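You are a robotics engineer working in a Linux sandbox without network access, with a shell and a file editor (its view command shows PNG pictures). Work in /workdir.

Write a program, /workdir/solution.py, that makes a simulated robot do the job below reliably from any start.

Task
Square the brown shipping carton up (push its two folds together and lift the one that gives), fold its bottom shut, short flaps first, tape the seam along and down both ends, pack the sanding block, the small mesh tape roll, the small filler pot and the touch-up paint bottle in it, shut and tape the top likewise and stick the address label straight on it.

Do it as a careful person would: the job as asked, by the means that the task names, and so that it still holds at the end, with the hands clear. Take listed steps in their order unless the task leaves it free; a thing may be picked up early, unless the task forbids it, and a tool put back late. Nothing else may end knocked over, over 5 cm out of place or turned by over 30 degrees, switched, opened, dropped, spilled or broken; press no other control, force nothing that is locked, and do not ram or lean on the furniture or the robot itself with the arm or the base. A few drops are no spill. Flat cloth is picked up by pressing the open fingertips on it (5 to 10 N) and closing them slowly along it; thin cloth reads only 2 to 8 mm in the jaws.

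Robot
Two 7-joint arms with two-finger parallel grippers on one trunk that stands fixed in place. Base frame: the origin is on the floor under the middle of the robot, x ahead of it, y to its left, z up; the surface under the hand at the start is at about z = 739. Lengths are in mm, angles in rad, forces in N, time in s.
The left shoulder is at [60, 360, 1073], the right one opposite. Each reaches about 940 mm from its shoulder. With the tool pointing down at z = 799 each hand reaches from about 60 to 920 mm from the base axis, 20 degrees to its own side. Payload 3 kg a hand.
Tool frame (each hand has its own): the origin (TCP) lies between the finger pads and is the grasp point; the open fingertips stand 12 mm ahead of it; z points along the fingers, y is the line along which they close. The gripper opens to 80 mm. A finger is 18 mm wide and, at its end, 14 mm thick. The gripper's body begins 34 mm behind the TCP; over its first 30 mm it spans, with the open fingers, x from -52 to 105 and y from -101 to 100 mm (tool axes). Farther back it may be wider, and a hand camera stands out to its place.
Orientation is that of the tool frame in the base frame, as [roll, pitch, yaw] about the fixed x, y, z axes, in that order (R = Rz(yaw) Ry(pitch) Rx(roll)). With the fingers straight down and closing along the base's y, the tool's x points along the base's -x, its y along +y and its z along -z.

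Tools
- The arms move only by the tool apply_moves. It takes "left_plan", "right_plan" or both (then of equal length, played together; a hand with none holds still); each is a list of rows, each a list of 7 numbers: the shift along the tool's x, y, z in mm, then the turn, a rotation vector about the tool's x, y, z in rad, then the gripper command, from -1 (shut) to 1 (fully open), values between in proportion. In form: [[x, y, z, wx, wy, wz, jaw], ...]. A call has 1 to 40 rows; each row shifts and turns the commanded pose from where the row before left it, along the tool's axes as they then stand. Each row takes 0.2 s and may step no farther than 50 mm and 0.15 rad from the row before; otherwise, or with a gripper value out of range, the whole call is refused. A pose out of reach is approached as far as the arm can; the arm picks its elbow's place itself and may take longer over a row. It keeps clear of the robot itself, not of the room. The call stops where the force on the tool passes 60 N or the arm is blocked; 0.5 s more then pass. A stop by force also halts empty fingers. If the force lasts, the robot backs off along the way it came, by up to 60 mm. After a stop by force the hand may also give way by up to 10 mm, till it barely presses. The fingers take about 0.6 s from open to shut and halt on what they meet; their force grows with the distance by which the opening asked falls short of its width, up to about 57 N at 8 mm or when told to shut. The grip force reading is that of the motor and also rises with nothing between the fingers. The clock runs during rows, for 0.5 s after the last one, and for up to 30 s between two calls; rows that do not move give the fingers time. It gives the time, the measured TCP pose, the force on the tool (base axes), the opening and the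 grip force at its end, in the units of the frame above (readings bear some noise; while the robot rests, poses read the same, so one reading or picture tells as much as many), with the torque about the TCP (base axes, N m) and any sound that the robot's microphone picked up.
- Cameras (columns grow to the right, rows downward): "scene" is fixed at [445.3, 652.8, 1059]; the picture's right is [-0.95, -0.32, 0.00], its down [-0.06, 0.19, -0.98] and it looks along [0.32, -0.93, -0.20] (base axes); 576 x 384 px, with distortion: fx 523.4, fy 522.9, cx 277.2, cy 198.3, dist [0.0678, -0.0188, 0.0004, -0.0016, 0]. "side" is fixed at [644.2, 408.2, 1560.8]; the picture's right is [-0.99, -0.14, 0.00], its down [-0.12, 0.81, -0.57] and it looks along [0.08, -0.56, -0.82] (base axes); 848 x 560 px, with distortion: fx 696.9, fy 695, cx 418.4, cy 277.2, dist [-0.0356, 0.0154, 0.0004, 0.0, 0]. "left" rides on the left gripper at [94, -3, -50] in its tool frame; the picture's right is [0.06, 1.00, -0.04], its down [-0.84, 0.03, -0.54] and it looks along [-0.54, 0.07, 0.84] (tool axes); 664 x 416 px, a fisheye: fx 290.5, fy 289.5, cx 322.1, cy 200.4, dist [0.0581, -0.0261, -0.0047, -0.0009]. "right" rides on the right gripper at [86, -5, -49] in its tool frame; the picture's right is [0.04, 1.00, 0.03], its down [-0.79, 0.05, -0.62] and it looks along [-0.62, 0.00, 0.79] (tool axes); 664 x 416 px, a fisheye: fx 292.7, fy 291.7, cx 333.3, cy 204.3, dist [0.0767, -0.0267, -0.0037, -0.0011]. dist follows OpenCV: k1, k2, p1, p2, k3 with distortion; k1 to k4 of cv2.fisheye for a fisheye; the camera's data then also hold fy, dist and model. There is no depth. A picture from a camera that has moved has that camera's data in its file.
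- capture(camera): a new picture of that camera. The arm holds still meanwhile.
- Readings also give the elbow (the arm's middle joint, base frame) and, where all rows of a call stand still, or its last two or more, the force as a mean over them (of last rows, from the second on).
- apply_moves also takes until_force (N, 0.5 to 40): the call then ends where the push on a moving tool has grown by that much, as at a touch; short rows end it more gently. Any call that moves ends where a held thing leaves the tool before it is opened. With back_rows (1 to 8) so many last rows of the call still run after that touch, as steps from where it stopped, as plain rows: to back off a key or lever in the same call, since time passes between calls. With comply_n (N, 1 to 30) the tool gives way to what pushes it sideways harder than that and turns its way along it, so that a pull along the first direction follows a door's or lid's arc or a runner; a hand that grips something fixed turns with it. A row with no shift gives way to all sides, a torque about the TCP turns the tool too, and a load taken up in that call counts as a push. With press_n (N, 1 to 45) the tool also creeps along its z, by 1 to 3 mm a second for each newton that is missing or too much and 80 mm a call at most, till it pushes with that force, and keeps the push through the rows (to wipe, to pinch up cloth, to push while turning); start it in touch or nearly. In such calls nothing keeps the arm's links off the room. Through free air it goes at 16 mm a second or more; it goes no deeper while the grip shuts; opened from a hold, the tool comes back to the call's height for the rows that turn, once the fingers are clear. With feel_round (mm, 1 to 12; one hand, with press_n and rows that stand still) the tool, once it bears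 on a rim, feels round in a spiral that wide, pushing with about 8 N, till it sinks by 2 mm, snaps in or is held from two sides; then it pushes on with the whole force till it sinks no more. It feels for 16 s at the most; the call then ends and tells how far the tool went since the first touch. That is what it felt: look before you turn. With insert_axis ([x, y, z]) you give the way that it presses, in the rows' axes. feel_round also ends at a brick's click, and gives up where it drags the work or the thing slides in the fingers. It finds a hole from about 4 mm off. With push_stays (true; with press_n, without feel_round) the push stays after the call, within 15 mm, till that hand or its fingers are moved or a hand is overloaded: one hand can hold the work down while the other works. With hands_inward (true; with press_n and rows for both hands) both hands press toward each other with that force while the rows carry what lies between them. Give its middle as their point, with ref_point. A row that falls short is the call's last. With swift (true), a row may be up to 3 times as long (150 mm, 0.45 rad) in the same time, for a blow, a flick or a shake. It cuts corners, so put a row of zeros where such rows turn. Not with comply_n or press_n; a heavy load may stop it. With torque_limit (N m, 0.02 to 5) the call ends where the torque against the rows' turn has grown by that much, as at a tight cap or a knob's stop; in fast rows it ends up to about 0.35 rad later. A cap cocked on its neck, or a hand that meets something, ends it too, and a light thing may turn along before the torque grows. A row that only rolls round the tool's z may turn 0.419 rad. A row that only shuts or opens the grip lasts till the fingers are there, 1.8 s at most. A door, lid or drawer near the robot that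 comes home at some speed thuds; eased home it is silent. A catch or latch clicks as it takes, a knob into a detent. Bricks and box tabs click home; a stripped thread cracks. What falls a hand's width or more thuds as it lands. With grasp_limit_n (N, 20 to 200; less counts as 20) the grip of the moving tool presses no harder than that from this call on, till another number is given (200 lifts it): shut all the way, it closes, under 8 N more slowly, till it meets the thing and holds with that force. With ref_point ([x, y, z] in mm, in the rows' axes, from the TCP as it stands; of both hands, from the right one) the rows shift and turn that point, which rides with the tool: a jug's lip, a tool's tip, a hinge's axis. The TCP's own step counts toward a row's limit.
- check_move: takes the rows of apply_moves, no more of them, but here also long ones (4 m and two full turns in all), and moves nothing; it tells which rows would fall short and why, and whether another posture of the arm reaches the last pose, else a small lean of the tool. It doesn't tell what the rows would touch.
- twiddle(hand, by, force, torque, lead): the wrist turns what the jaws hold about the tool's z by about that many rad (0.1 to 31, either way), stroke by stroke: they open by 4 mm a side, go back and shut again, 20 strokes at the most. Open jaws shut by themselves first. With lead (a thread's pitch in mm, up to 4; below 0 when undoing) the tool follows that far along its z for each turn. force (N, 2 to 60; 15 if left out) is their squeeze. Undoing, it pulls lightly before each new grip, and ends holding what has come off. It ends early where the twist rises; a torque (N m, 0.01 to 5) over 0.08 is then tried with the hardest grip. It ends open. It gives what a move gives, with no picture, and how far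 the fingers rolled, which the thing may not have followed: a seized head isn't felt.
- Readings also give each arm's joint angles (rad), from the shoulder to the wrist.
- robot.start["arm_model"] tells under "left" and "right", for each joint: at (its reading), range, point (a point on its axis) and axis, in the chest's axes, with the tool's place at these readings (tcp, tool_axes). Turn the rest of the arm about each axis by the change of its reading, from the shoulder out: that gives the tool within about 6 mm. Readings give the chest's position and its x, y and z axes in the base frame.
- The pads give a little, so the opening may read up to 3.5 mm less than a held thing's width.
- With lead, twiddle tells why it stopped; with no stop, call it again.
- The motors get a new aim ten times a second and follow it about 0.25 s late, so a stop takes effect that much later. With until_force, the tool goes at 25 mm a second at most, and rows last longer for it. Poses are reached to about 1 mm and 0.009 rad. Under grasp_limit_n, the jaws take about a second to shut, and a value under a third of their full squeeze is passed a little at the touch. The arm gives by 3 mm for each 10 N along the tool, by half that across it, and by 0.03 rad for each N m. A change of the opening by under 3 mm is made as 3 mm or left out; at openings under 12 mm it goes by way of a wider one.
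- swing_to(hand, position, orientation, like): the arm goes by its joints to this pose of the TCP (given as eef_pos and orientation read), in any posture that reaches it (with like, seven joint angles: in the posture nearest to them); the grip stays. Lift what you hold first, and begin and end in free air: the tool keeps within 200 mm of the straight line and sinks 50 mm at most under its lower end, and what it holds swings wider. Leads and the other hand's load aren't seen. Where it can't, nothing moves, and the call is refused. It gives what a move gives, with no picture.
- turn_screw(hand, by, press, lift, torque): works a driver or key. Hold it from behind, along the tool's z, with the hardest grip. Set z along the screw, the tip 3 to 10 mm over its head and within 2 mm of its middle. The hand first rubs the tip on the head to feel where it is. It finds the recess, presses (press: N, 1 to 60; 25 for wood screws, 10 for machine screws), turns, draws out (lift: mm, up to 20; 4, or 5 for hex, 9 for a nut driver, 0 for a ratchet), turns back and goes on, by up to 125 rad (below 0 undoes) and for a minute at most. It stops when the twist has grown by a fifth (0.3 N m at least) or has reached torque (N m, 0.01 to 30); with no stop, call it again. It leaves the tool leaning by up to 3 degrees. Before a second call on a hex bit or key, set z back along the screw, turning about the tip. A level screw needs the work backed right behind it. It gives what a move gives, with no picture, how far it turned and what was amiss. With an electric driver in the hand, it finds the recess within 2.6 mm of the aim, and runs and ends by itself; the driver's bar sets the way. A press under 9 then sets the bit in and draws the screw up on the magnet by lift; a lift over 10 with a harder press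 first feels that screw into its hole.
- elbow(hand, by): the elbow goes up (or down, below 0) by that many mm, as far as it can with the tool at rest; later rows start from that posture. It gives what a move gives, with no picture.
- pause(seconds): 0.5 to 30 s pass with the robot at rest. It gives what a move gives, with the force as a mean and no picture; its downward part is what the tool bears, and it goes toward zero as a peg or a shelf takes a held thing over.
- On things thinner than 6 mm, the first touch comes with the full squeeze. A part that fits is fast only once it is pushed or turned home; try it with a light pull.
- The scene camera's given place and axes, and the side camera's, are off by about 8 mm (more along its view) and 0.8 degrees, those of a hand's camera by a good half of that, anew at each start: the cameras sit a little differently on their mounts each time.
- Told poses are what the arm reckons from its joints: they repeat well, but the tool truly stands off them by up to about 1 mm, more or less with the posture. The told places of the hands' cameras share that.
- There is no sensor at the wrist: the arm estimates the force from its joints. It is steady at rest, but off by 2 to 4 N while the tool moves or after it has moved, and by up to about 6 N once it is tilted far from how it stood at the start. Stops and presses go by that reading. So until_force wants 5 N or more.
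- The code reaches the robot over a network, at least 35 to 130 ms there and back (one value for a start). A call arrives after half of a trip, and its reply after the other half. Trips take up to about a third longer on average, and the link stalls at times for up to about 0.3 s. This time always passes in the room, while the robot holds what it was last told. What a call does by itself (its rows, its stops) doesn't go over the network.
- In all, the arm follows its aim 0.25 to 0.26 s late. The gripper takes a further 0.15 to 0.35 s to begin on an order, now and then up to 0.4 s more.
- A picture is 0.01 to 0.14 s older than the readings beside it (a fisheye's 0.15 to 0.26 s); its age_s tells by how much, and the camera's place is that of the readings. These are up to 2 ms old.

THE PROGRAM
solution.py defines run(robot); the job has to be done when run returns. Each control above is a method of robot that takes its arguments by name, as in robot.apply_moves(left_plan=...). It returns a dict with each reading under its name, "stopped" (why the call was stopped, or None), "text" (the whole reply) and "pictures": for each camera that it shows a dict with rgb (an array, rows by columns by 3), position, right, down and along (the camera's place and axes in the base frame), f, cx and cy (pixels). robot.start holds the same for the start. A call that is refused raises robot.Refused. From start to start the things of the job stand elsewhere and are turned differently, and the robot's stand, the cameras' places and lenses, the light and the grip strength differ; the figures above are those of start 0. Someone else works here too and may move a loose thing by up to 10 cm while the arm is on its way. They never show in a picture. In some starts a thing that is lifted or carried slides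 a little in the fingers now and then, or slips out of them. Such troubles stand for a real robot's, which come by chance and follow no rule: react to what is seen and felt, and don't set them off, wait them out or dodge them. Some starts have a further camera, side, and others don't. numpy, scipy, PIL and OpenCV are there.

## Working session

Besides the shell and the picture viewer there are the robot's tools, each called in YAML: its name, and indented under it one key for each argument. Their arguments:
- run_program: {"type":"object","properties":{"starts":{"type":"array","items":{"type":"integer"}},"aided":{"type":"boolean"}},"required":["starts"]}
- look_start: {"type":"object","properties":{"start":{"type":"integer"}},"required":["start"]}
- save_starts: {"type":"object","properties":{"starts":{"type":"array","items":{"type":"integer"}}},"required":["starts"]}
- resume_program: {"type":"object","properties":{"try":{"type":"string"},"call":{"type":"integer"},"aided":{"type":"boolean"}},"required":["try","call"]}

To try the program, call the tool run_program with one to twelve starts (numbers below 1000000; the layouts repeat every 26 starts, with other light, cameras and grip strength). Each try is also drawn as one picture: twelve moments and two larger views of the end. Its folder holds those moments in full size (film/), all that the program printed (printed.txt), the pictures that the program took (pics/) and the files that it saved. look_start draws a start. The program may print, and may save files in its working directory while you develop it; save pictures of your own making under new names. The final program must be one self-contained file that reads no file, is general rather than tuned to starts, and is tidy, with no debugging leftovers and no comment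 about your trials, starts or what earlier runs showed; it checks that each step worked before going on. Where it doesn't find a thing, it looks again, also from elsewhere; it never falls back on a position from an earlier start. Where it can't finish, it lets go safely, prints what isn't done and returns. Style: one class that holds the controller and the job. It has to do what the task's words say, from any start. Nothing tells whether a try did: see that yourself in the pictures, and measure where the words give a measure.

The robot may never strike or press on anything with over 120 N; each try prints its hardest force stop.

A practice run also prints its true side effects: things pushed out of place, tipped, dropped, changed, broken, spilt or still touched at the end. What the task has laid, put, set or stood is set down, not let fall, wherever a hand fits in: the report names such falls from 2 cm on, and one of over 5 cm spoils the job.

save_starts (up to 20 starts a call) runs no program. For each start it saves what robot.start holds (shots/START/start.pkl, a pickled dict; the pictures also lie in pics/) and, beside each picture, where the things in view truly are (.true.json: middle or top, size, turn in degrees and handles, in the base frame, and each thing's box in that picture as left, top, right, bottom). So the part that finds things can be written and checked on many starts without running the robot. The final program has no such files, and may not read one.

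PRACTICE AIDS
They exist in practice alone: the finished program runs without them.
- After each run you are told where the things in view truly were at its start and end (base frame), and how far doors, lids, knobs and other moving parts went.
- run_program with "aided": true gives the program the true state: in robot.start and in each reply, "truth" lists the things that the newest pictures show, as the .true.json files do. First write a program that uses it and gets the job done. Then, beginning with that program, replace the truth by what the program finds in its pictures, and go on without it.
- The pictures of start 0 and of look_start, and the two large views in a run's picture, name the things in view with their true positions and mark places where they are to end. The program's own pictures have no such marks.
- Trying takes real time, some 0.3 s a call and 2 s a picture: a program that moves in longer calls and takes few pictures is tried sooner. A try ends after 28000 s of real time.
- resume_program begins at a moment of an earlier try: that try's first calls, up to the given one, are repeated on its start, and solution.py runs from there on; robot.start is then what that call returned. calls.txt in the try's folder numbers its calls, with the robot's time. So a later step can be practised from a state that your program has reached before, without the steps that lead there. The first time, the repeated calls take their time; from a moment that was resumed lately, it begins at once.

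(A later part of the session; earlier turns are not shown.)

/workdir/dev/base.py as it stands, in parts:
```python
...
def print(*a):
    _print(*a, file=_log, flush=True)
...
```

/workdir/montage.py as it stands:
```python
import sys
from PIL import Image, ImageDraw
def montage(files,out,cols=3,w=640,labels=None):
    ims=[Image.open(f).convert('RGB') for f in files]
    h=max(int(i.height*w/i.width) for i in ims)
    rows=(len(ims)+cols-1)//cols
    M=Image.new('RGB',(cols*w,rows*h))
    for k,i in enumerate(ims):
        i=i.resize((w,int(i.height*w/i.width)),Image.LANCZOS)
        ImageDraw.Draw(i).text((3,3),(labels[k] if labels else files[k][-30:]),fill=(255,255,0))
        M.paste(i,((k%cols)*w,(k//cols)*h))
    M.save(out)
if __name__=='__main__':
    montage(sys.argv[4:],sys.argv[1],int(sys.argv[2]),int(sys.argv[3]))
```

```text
truly, at the start (base frame, mm): brown shipping carton middle [713.0, 24.0, 742.0], turned -108.0 degrees; sanding block middle [626.0, 279.0, 760.0], turned -109.0 degrees; brown shipping carton inside top [671.0, 38.0, 828.0], turned -108.0 degrees; small mesh tape roll middle [682.0, 340.0, 769.0], turned 15.0 degrees; small filler pot middle [803.0, 323.0, 771.0], turned 19.0 degrees; touch-up paint bottle middle [750.0, 215.0, 775.0], turned 87.0 degrees; address label middle [890.0, -170.0, 815.0], turned -91.0 degrees; brown shipping carton back wall middle [660.0, -137.0, 751.0], turned to 178.0 degrees (shut 90.0, open 0.0); brown shipping carton back bottom flap middle [571.0, -108.0, 751.0], turned to 0.0 degrees (shut 90.0, open 0.0); brown shipping carton right bottom flap middle [563.0, -142.0, 745.0], turned to -0.0 degrees (shut 90.0, open 0.0); brown shipping carton back top flap middle [749.0, -167.0, 751.0], turned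 to 0.0 degrees (shut 90.0, open 0.0); brown shipping carton left bottom flap middle [639.0, 86.0, 749.0], turned to 0.0 degrees (shut 90.0, open 0.0); touch-up goods board middle [714.0, 300.0, 746.0], turned -114.0 degrees; brown shipping carton front bottom flap middle [624.0, 54.0, 742.0], turned to 0.0 degrees (shut 90.0, open 0.0); red tape gun middle [747.0, -364.0, 769.0], turned -17.0 degrees; brown shipping carton left wall middle [725.0, 57.0, 749.0], turned to 2.0 degrees (shut 90.0, open 0.0)
truly, at the end (base frame, mm): brown shipping carton middle [675.0, -30.0, 876.0], turned 155.0 degrees; sanding block middle [626.0, 279.0, 760.0], turned -109.0 degrees; small mesh tape roll middle [682.0, 340.0, 769.0], turned 15.0 degrees; small filler pot middle [803.0, 323.0, 771.0], turned 19.0 degrees; touch-up paint bottle middle [750.0, 215.0, 775.0], turned 87.0 degrees; address label middle [890.0, -170.0, 815.0], turned -91.0 degrees; red tape gun middle [701.0, -350.0, 890.0], turned -75.0 degrees; brown shipping carton front bottom flap middle [661.0, -61.0, 953.0], turned to 53.0 degrees (shut 90.0, open 0.0); brown shipping carton left wall middle [747.0, -158.0, 876.0], turned to 87.7 degrees (shut 90.0, open 0.0); brown shipping carton back wall middle [597.0, -185.0, 876.0], turned to 92.3 degrees (shut 90.0, open 0.0); brown shipping carton right bottom flap middle [564.0, -76.0, 924.0], turned to 88.9 degrees (shut 90.0, open 0.0); brown shipping carton left bottom flap middle [708.0, -139.0, 924.0], turned to 88.9 degrees (shut 90.0, open 0.0); brown shipping carton back bottom flap middle [611.0, -154.0, 953.0], turned to 53.0 degrees (shut 90.0, open 0.0); brown shipping carton right wall middle [525.0, -57.0, 876.0], turned to 87.7 degrees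 (shut 90.0, open 0.0); brown shipping carton left top flap middle [747.0, -158.0, 786.0], turned to 0.1 degrees (shut 90.0, open 0.0); brown shipping carton back top flap middle [597.0, -184.0, 783.0], turned to 1.0 degrees (shut 90.0, open 0.0)
truly, parts that move: brown shipping carton back wall turns from 90 (shut) to 0 (open) degrees: 178 at the start, 89.2 to 178 on the way, 92.3 at the end; brown shipping carton back bottom flap turns from 90 (shut) to 0 (open) degrees: 0 at the start, -0.2 to 90.3 on the way, 53 at the end; brown shipping carton right bottom flap turns from 90 (shut) to 0 (open) degrees: -0 at the start, -0 to 93.6 on the way, 88.9 at the end; brown shipping carton back top flap turns from 90 (shut) to 0 (open) degrees: 0 at the start, 0 to 1.9 on the way, 1 at the end; brown shipping carton left bottom flap turns from 90 (shut) to 0 (open) degrees: 0 at the start, 0 to 97.7 on the way, 88.9 at the end; brown shipping carton front bottom flap turns from 90 (shut) to 0 (open) degrees: 0 at the start, -4.6 to 90.4 on the way, 53 at the end; brown shipping carton left wall turns from 90 (shut) to 0 (open) degrees: 2 at the start, 2 to 90.8 on the way, 87.7 at the end; brown shipping carton right wall turns from 90 (shut) to 0 (open) degrees: 2 at the start, 2 to 90.8 on the way, 87.7 at the end
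Trying again: the tape doesn't stick.
While letting go: stopped in row 26 (right hand): the force on the tool passed its limit at 73 N (the readings are from after the stop); the commanded pose is now the measured one.
Trying again: the tape gun could not be laid back.
While letting go: stopped in row 12 (right hand): the force on the tool passed its limit at 90 N (the readings are from after the stop); the commanded pose is now the measured one.
Trying again: the tape gun could not be laid back.
While letting go: stopped in row 12 (right hand): the force on the tool passed its limit at 80 N (the readings are from after the stop); the commanded pose is now the measured one.
Trying again: the tape gun could not be laid back.
While letting go: stopped in row 12 (right hand): the force on the tool passed its limit at 89 N (the readings are from after the stop); the commanded pose is now the measured one.
Trying again: the tape gun could not be laid back.
While letting go: stopped in row 12 (right hand): the force on the tool passed its limit at 96 N (the readings are from after the stop); the commanded pose is now the measured one.
Stopped: the tape gun could not be laid back. Not done: taping its bottom, turning it over, packing the goods, folding its top, taping its top, sticking the label on
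While letting go: stopped in row 11 (right hand): the force on the tool passed its limit at 74 N (the readings are from after the stop); the commanded pose is now the measured one.

start 5225: the program ran to its end; ended at 829 s after 676 calls; force stops 1, the hardest at 60 N; side effects: none; picture: runs/099_start5225/film.png
truly, at the start (base frame, mm): brown shipping carton middle [639.0, -236.0, 744.0], turned -119.0 degrees; sanding block middle [759.0, 57.0, 762.0], turned 67.0 degrees; brown shipping carton inside top [600.0, -215.0, 831.0], turned -119.0 degrees; small mesh tape roll middle [607.0, 6.0, 773.0], turned 163.0 degrees; small filler pot middle [737.0, -12.0, 776.0], turned 110.0 degrees; touch-up paint bottle middle [627.0, 79.0, 780.0], turned -147.0 degrees; address label middle [810.0, -479.0, 817.0], turned -102.0 degrees; brown shipping carton back bottom flap middle [475.0, -340.0, 754.0], turned to 0.0 degrees (shut 90.0, open 0.0); brown shipping carton back wall middle [558.0, -385.0, 754.0], turned to 178.0 degrees (shut 90.0, open 0.0); brown shipping carton right bottom flap middle [462.0, -373.0, 747.0], turned to -0.0 degrees (shut 90.0, open 0.0); brown shipping carton right wall middle [541.0, -416.0, 747.0], turned to 2.0 degrees (shut 90.0, open 0.0); brown shipping carton back top flap middle [640.0, -430.0, 754.0], turned to 0.0 degrees (shut 90.0, open 0.0); brown shipping carton right top flap middle [620.0, -459.0, 747.0], turned to -0.0 degrees (shut 90.0, open 0.0); brown shipping carton front bottom flap middle [557.0, -191.0, 744.0], turned to 0.0 degrees (shut 90.0, open 0.0); brown shipping carton left bottom flap middle [577.0, -162.0, 751.0], turned to 0.0 degrees (shut 90.0, open 0.0); brown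 shipping carton left wall middle [656.0, -205.0, 751.0], turned to 2.0 degrees (shut 90.0, open 0.0)
truly, at the end (base frame, mm): brown shipping carton middle [621.0, -122.0, 795.0], turned -10.0 degrees; sanding block middle [613.0, -173.0, 815.0], turned 168.0 degrees; brown shipping carton inside top [605.0, -207.0, 750.0], turned -10.0 degrees; small mesh tape roll middle [573.0, -232.0, 774.0], turned 123.0 degrees; small filler pot middle [612.0, -175.0, 774.0], turned -89.0 degrees; touch-up paint bottle middle [628.0, -243.0, 780.0], turned 173.0 degrees; address label middle [599.0, -252.0, 847.0], turned -101.0 degrees; brown shipping carton back top flap middle [600.0, -251.0, 845.0], turned to 90.1 degrees (shut 90.0, open 0.0); brown shipping carton left top flap middle [530.0, -193.0, 841.0], turned to 89.8 degrees (shut 90.0, open 0.0); brown shipping carton front top flap middle [613.0, -164.0, 845.0], turned to 90.1 degrees (shut 90.0, open 0.0); brown shipping carton back wall middle [593.0, -293.0, 795.0], turned to 91.1 degrees (shut 90.0, open 0.0); brown shipping carton left wall middle [487.0, -186.0, 795.0], turned to 88.9 degrees (shut 90.0, open 0.0); brown shipping carton left bottom flap middle [530.0, -193.0, 748.0], turned to 89.7 degrees (shut 90.0, open 0.0); brown shipping carton back bottom flap middle [600.0, -251.0, 744.0], turned to 90.0 degrees (shut 90.0, open 0.0); brown shipping carton front bottom flap middle [613.0, -164.0, 744.0], turned to 90.0 degrees (shut 90.0, open 0.0); touch-up goods board middle [709.0, 40.0, 748.0], turned 76.0 degrees
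truly, parts that move: brown shipping carton back bottom flap turns from 90 (shut) to 0 (open) degrees: 0 at the start, -0.1 to 90.3 on the way, 90 at the end; brown shipping carton back wall turns from 90 (shut) to 0 (open) degrees: 178 at the start, 88.6 to 178 on the way, 91.1 at the end; brown shipping carton right bottom flap turns from 90 (shut) to 0 (open) degrees: -0 at the start, -0 to 92.8 on the way, 89.7 at the end; brown shipping carton right wall turns from 90 (shut) to 0 (open) degrees: 2 at the start, 2 to 91.4 on the way, 88.9 at the end; brown shipping carton back top flap turns from 90 (shut) to 0 (open) degrees: 0 at the start, 0 to 90.3 on the way, 90.1 at the end; brown shipping carton right top flap turns from 90 (shut) to 0 (open) degrees: -0 at the start, -0 to 90.7 on the way, 89.8 at the end; brown shipping carton front bottom flap turns from 90 (shut) to 0 (open) degrees: 0 at the start, -3.8 to 90.3 on the way, 90 at the end; brown shipping carton left bottom flap turns from 90 (shut) to 0 (open) degrees: 0 at the start, 0 to 99.1 on the way, 89.7 at the end
Trying again: the block is not where it was.
Trying again: stopped in row 24 (right hand): the force on the tool passed its limit at 60 N (the readings are from after the stop); the commanded pose is now the measured one.
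The label sits 2 mm from the middle of the flap, turned by 0.7 degrees.
The carton is packed, taped and labelled.
```

View /workdir/runs/099_start5223/film.png

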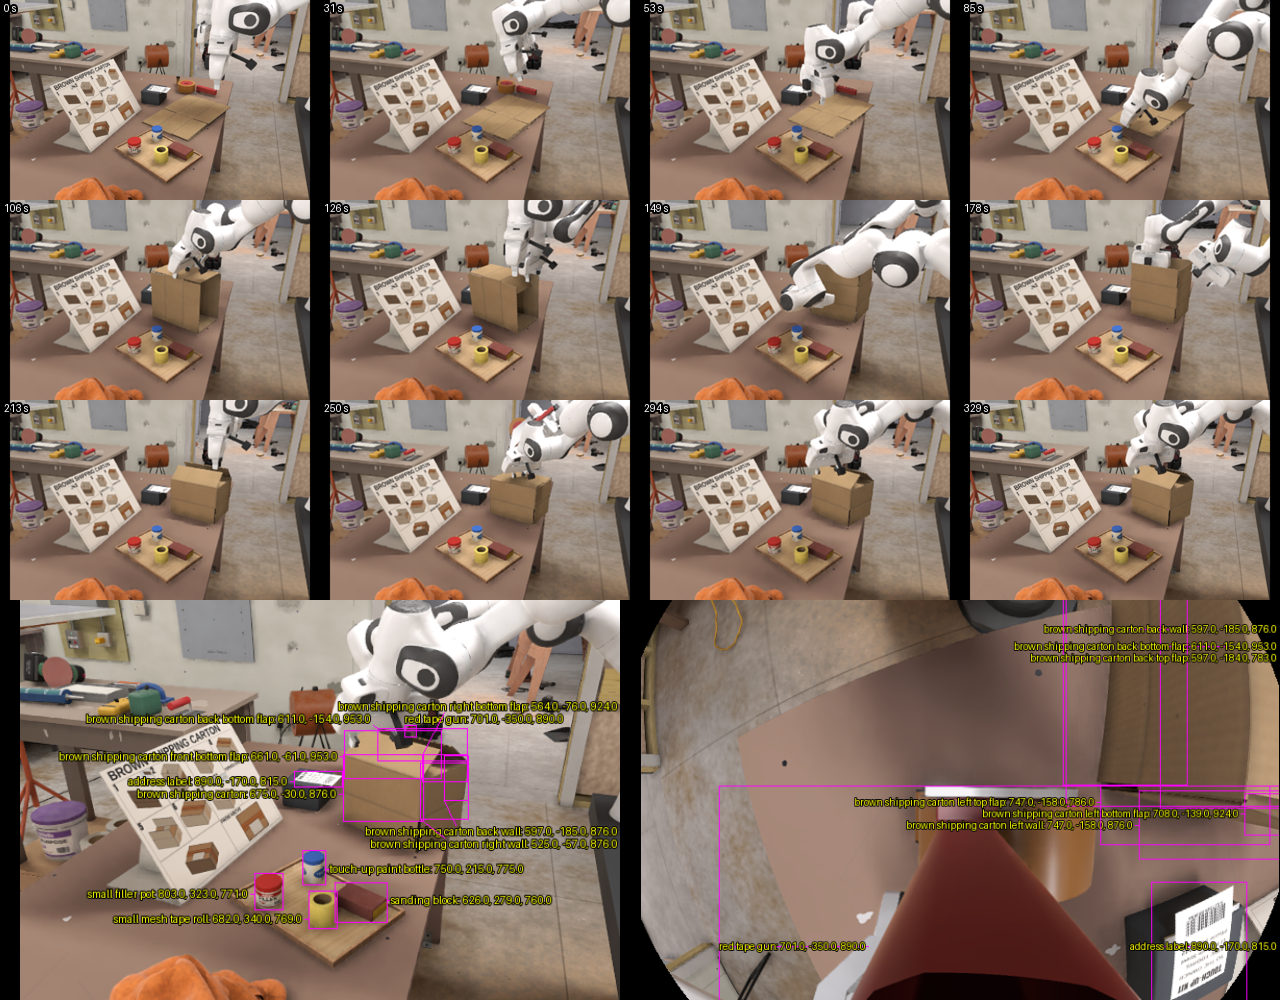

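```bash
cd /workdir && ls runs/099_start5223 runs/099_start5223/film && ls runs/099_start5223/pics | tail -14 && grep -v check_move runs/099_start5223/calls.txt | tail -60 | cut -c1-260
```

```text
runs/099_start5223:
calls.txt
film
film.png
pics
printed.txt
solution.py

runs/099_start5223/film:
00_0s.png
01_31s.png
02_53s.png
03_85s.png
04_106s.png
05_126s.png
06_149s.png
07_178s.png
08_213s.png
09_250s.png
10_294s.png
11_329s.png
173_left.json
173_left.png
194_right.json
194_right.png
198_right.json
198_right.png
209_right.json
209_right.png
216_left.json
216_left.png
230_right.json
230_right.png
233_right.json
233_right.png
163 210.6 s apply_moves
165 211.5 s apply_moves
166 212.9 s swing_to
168 215.6 s apply_moves
169 216.7 s pause
170 216.8 s capture
172 219.0 s apply_moves
173 220.1 s pause
174 220.2 s capture
176 221.6 s apply_moves
178 224.2 s apply_moves
180 226.0 s apply_moves
182 230.0 s apply_moves
183 231.1 s pause
184 231.2 s capture
186 235.8 s apply_moves
188 237.4 s apply_moves
189 238.5 s pause
190 238.6 s capture
192 241.9 s apply_moves
194 243.4 s apply_moves
196 244.5 s apply_moves
198 245.6 s apply_moves
200 247.2 s apply_moves
202 248.8 s apply_moves
203 249.9 s pause
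204 250.0 s capture
205 251.4 s pause
206 251.5 s capture
208 254.0 s apply_moves
210 258.2 s apply_moves
212 259.9 s apply_moves
214 264.2 s apply_moves
216 265.9 s apply_moves
218 270.4 s apply_moves
220 273.0 s apply_moves
222 278.8 s apply_moves
224 281.2 s apply_moves
226 282.1 s apply_moves
228 286.4 s apply_moves
230 289.2 s apply_moves
232 292.2 s apply_moves
234 294.1 s apply_moves
236 295.1 s apply_moves
238 298.2 s apply_moves
240 301.1 s apply_moves
242 303.0 s apply_moves
244 304.1 s apply_moves
246 307.0 s apply_moves
248 309.9 s apply_moves
250 311.4 s apply_moves
252 312.4 s apply_moves
254 315.3 s apply_moves
256 318.2 s apply_moves
258 319.7 s apply_moves
260 320.8 s apply_moves
262 323.8 s apply_moves
264 326.7 s apply_moves
266 328.2 s apply_moves
268 329.2 s apply_moves
```

```bash
cd /workdir && d=runs/099_start5223 && python3 montage.py /tmp/m.png 3 640 $d/pics/198_right.png $d/pics/209_right.png $d/pics/216_left.png $d/pics/230_right.png $d/pics/233_right.png $d/film/09_250s.png $d/film/10_294s.png $d/film/11_329s.png
```

```text
(no output)
```

View /tmp/m.png

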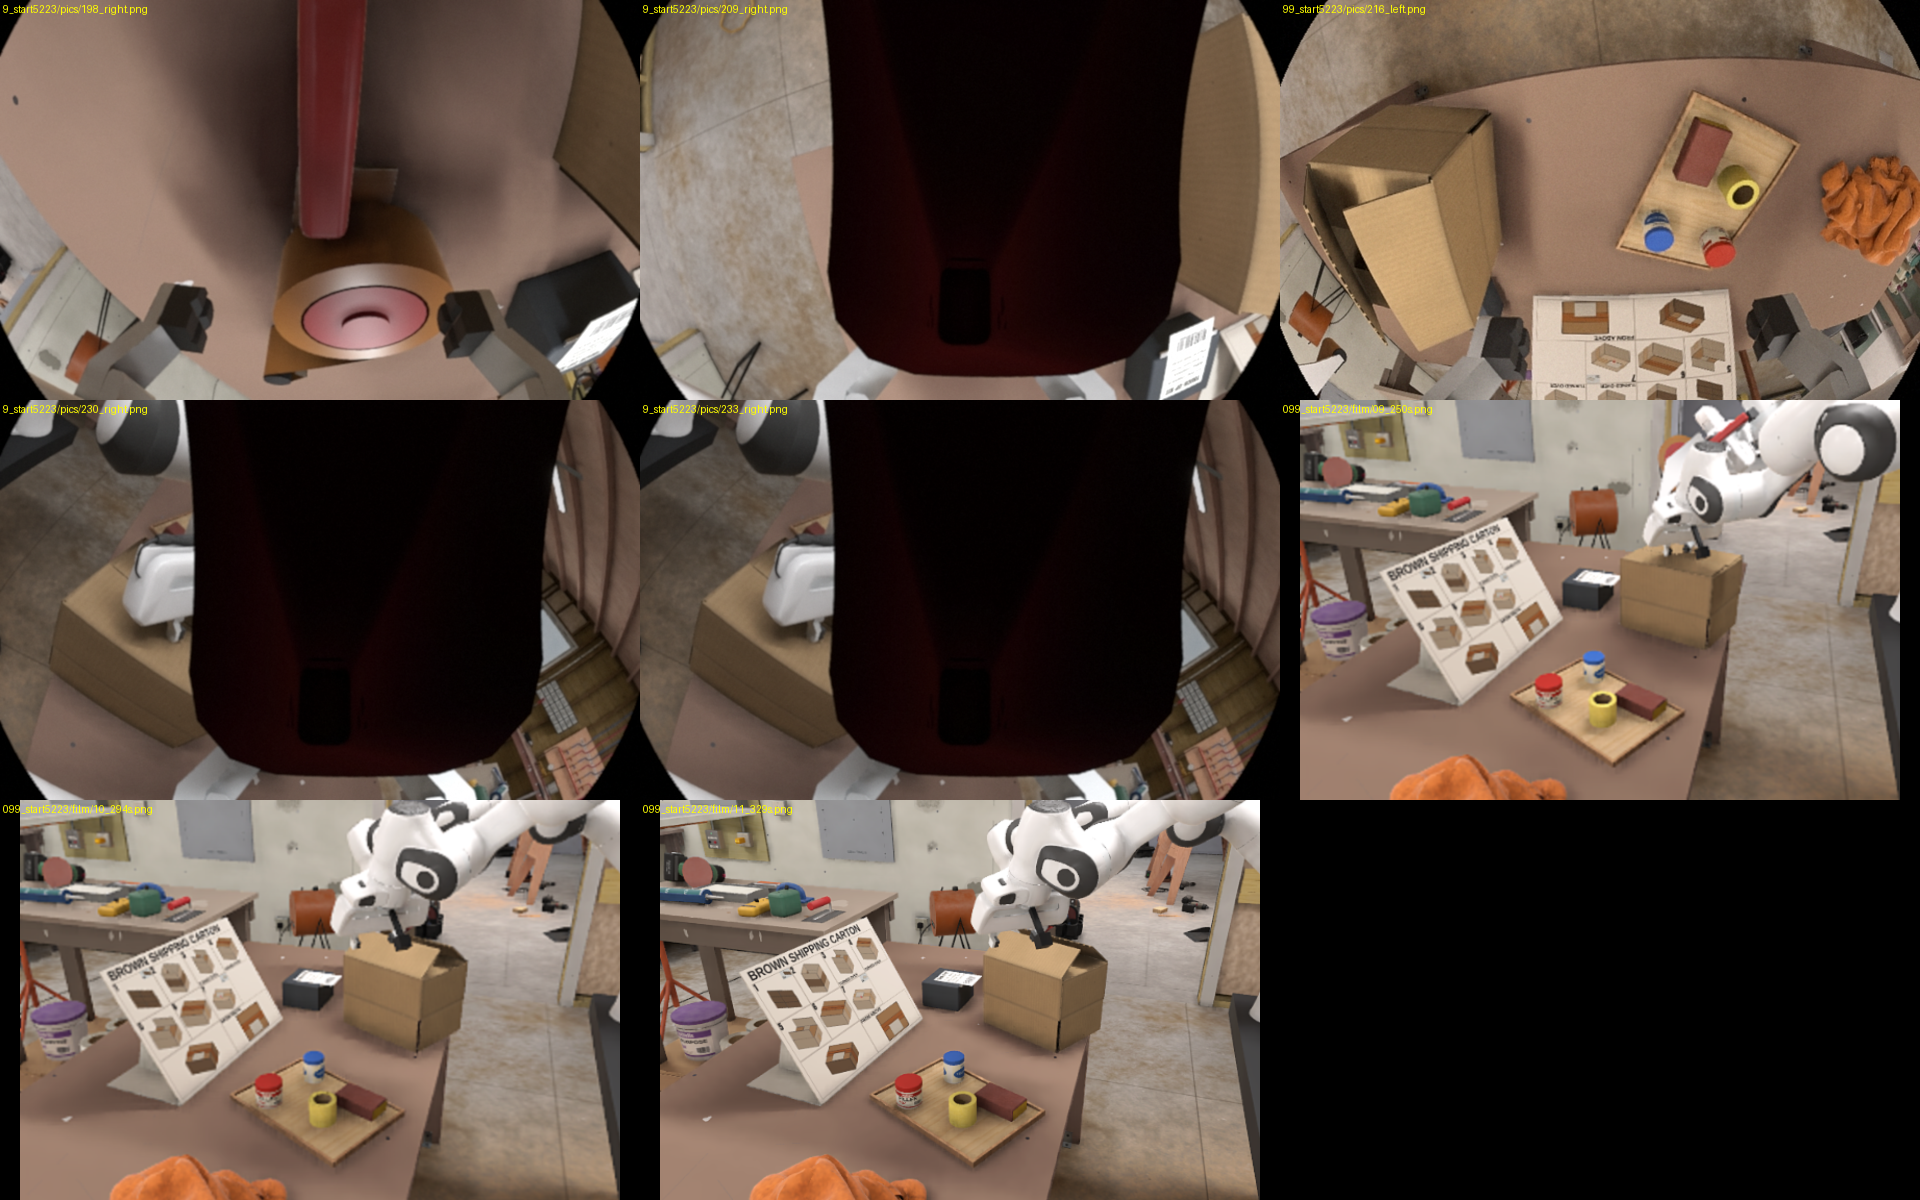

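```bash
cd /workdir
d=runs/099_start5225; grep -v check_move $d/calls.txt | tail -125 | awk '{printf "%s:%s:%s ", $1,$2,substr($4,1,3)}'; echo; ls $d/pics/*.png | xargs -n1 basename | sort -n | tail -42 | tr '\n' ' '; ls $d/film
```

```text
473:587.3:app 475:588.8:app 477:590.9:app 479:593.7:app 481:596.1:app 482:597.1:pau 483:597.2:cap 484:597.2:cap 486:606.5:app 488:608.3:app 490:610.1:app 492:612.1:app 494:616.5:app 496:620.1:app 498:623.3:app 500:625.7:app 502:628.5:app 504:630.5:app 506:633.7:app 508:634.5:app 509:635.4:swi 511:638.1:app 512:639.2:pau 513:639.2:cap 515:642.1:app 516:643.1:pau 517:643.2:cap 519:644.5:app 521:647.0:app 523:648.8:app 525:652.8:app 526:653.9:pau 527:653.9:cap 529:658.4:app 531:659.2:app 532:660.3:pau 533:660.3:cap 535:663.5:app 537:664.8:app 539:666.3:app 541:667.9:app 543:668.8:app 545:670.4:app 546:671.5:pau 547:671.5:cap 548:672.9:pau 549:672.9:cap 551:675.2:app 553:679.4:app 555:683.0:app 557:686.0:app 559:688.2:app 561:692.8:app 563:699.9:app 565:701.5:app 567:703.3:app 569:704.5:app 571:707.5:app 573:710.7:app 575:716.9:app 577:718.5:app 579:720.3:app 581:722.1:app 583:727.2:app 584:728.3:pau 585:728.3:cap 586:728.4:cap 588:730.9:app 590:733.7:app 592:734.5:app 593:736.5:swi 595:737.3:app 596:739.8:swi 597:740.8:pau 598:740.9:cap 599:740.9:cap 601:744.1:app 602:745.1:pau 603:745.2:cap 605:747.5:app 606:748.5:pau 607:748.6:cap 609:750.3:app 610:751.3:pau 611:751.4:cap 613:755.8:app 614:756.8:pau 615:756.9:cap 617:759.0:app 619:760.9:app 621:763.1:app 622:764.2:pau 623:764.2:cap 625:766.2:app 627:770.0:app 629:772.8:app 631:775.6:app 633:777.4:app 635:782.8:app 637:785.1:app 639:788.9:app 641:789.6:app 642:791.1:swi 644:791.9:app 645:796.7:swi 646:797.7:pau 647:797.8:cap 648:797.8:cap 650:800.0:app 652:805.4:app 654:807.2:app 656:810.8:app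 658:812.2:app 660:813.6:app 662:815.1:app 664:815.9:app 665:817.1:swi 666:818.2:pau 667:818.2:cap 668:818.3:cap 670:820.7:app 672:826.5:app 674:827.9:app 675:828.9:pau 676:829.0:cap 
373_right.png 405_left.png 406_right.png 410_left.png 414_left.png 421_left.png 431_right.png 448_left.png 449_right.png 453_left.png 457_left.png 464_left.png 476_left.png 477_right.png 482_left.png 486_left.png 490_left.png 494_left.png 500_left.png 511_right.png 527_left.png 528_right.png 559_right.png 563_right.png 573_right.png 579_left.png 594_right.png 596_right.png 633_left.png 634_right.png 647_left.png 648_right.png 652_right.png 656_right.png 660_right.png 664_right.png 672_left.png 697_left.png 698_right.png 717_left.png 718_right.png 727_right.png 00_0s.png
01_48s.png
02_74s.png
03_112s.png
04_147s.png
05_208s.png
06_260s.png
07_363s.png
08_453s.png
09_634s.png
10_741s.png
11_829s.png
```

View /workdir/runs/099_start5225/film.png

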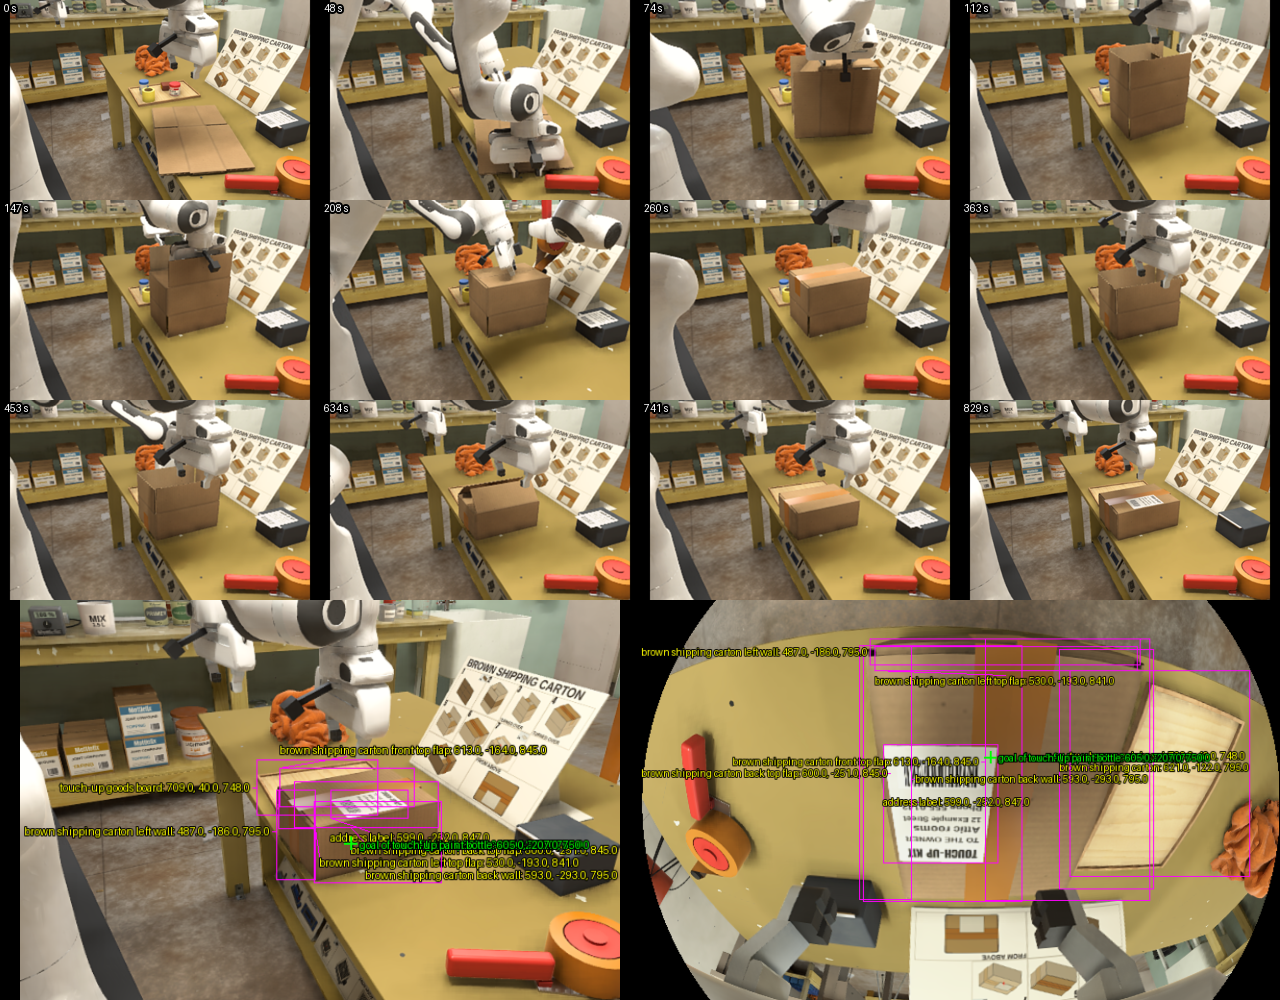

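```bash
cd /workdir && cat > solution.py <<'E'
def run(robot):
    print(robot.start['text'])
    for cam in ('scene', 'left', 'right'):
        robot.capture(camera=cam)
E
```

```text
(no output)
```

resume_program:
  try: "099_start5225"
  call: 652

```text
start 5225: the program ran to its end; ended at 806 s after 3 calls; force stops 1, the hardest at 60 N; side effects: owner label is still touched; picture: runs/100_start5225/film.png
truly, at the start (base frame, mm): brown shipping carton middle [639.0, -236.0, 744.0], turned -119.0 degrees; sanding block middle [759.0, 57.0, 762.0], turned 67.0 degrees; brown shipping carton inside top [600.0, -215.0, 831.0], turned -119.0 degrees; small mesh tape roll middle [607.0, 6.0, 773.0], turned 163.0 degrees; small filler pot middle [737.0, -12.0, 776.0], turned 110.0 degrees; touch-up paint bottle middle [627.0, 79.0, 780.0], turned -147.0 degrees; address label middle [810.0, -479.0, 817.0], turned -102.0 degrees; brown shipping carton back bottom flap middle [475.0, -340.0, 754.0], turned to 0.0 degrees (shut 90.0, open 0.0); brown shipping carton back wall middle [558.0, -385.0, 754.0], turned to 178.0 degrees (shut 90.0, open 0.0); brown shipping carton right bottom flap middle [462.0, -373.0, 747.0], turned to -0.0 degrees (shut 90.0, open 0.0); brown shipping carton right wall middle [541.0, -416.0, 747.0], turned to 2.0 degrees (shut 90.0, open 0.0); brown shipping carton back top flap middle [640.0, -430.0, 754.0], turned to 0.0 degrees (shut 90.0, open 0.0); brown shipping carton right top flap middle [620.0, -459.0, 747.0], turned to -0.0 degrees (shut 90.0, open 0.0); brown shipping carton front bottom flap middle [557.0, -191.0, 744.0], turned to 0.0 degrees (shut 90.0, open 0.0); brown shipping carton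 left bottom flap middle [577.0, -162.0, 751.0], turned to 0.0 degrees (shut 90.0, open 0.0); brown shipping carton left wall middle [656.0, -205.0, 751.0], turned to 2.0 degrees (shut 90.0, open 0.0)
truly, at the end (base frame, mm): brown shipping carton middle [622.0, -121.0, 795.0], turned -11.0 degrees; sanding block middle [614.0, -173.0, 815.0], turned 168.0 degrees; brown shipping carton inside top [606.0, -206.0, 750.0], turned -11.0 degrees; small mesh tape roll middle [573.0, -231.0, 774.0], turned 122.0 degrees; small filler pot middle [613.0, -174.0, 774.0], turned -89.0 degrees; touch-up paint bottle middle [628.0, -243.0, 780.0], turned 173.0 degrees; address label middle [599.0, -251.0, 847.0], turned -102.0 degrees; brown shipping carton back top flap middle [601.0, -250.0, 845.0], turned to 90.1 degrees (shut 90.0, open 0.0); brown shipping carton left top flap middle [530.0, -191.0, 842.0], turned to 89.8 degrees (shut 90.0, open 0.0); brown shipping carton back wall middle [592.0, -292.0, 795.0], turned to 91.1 degrees (shut 90.0, open 0.0); brown shipping carton front top flap middle [614.0, -163.0, 845.0], turned to 90.1 degrees (shut 90.0, open 0.0); brown shipping carton left wall middle [488.0, -184.0, 795.0], turned to 88.9 degrees (shut 90.0, open 0.0); brown shipping carton back bottom flap middle [601.0, -250.0, 744.0], turned to 90.0 degrees (shut 90.0, open 0.0); brown shipping carton left bottom flap middle [530.0, -191.0, 748.0], turned to 89.7 degrees (shut 90.0, open 0.0); brown shipping carton front bottom flap middle [614.0, -163.0, 744.0], turned to 90.0 degrees (shut 90.0, open 0.0); touch-up goods board middle [709.0, 40.0, 748.0], turned 76.0 degrees
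truly, parts that move: brown shipping carton back bottom flap turns from 90 (shut) to 0 (open) degrees: 0 at the start, -0.1 to 90.3 on the way, 90 at the end; brown shipping carton back wall turns from 90 (shut) to 0 (open) degrees: 178 at the start, 88.6 to 178 on the way, 91.1 at the end; brown shipping carton right bottom flap turns from 90 (shut) to 0 (open) degrees: -0 at the start, -0 to 92.8 on the way, 89.7 at the end; brown shipping carton right wall turns from 90 (shut) to 0 (open) degrees: 2 at the start, 2 to 91.4 on the way, 88.9 at the end; brown shipping carton back top flap turns from 90 (shut) to 0 (open) degrees: 0 at the start, 0 to 90.3 on the way, 90.1 at the end; brown shipping carton right top flap turns from 90 (shut) to 0 (open) degrees: -0 at the start, -0 to 90.7 on the way, 89.8 at the end; brown shipping carton front bottom flap turns from 90 (shut) to 0 (open) degrees: 0 at the start, -3.8 to 90.3 on the way, 90 at the end; brown shipping carton left bottom flap turns from 90 (shut) to 0 (open) degrees: 0 at the start, 0 to 99.1 on the way, 89.7 at the end
time_s: 805.4
left_eef_pos: [488.1, 62.3, 1015.4]
left_orientation: [3.138, 0.002, 3.138]
left_contact_force: [0.5, -0.8, 1.4]
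left_torque: [0.09, -0.09, -0.03]
left_finger_gap: 79.5
left_finger_force: 0.0
left_joint angles: [-0.021, -0.017, 0.628, 2.238, 0.009, 0.918, 0.599]
left_elbow: [122.0, 313.0, 1389.9]
right_eef_pos: [566.8, -241.5, 859.9]
right_orientation: [3.136, -0.002, 2.953]
right_contact_force: [-0.7, 1.1, 1.5]
right_torque: [-0.29, 0.14, 0.03]
right_finger_gap: 30.3
right_finger_force: 0.1
right_joint angles: [-0.024, 0.284, 0.243, 2.328, -0.122, 0.539, 0.503]
right_elbow: [226.2, -343.9, 1354.0]
right joints allow a turn about the tool's z of: [1.745, -4.712]
chest position: [0.0, 0.0, 1072.9]
chest axes: [[1.0, 0.0, 0.0], [0.0, 1.0, 0.0], [0.0, 0.0, 1.0]]
stops so far: 1, the hardest at 60 N
stopped in row 24 (right hand): the force on the tool passed its limit at 60 N (the readings are from after the stop); the commanded pose is now the measured one
```

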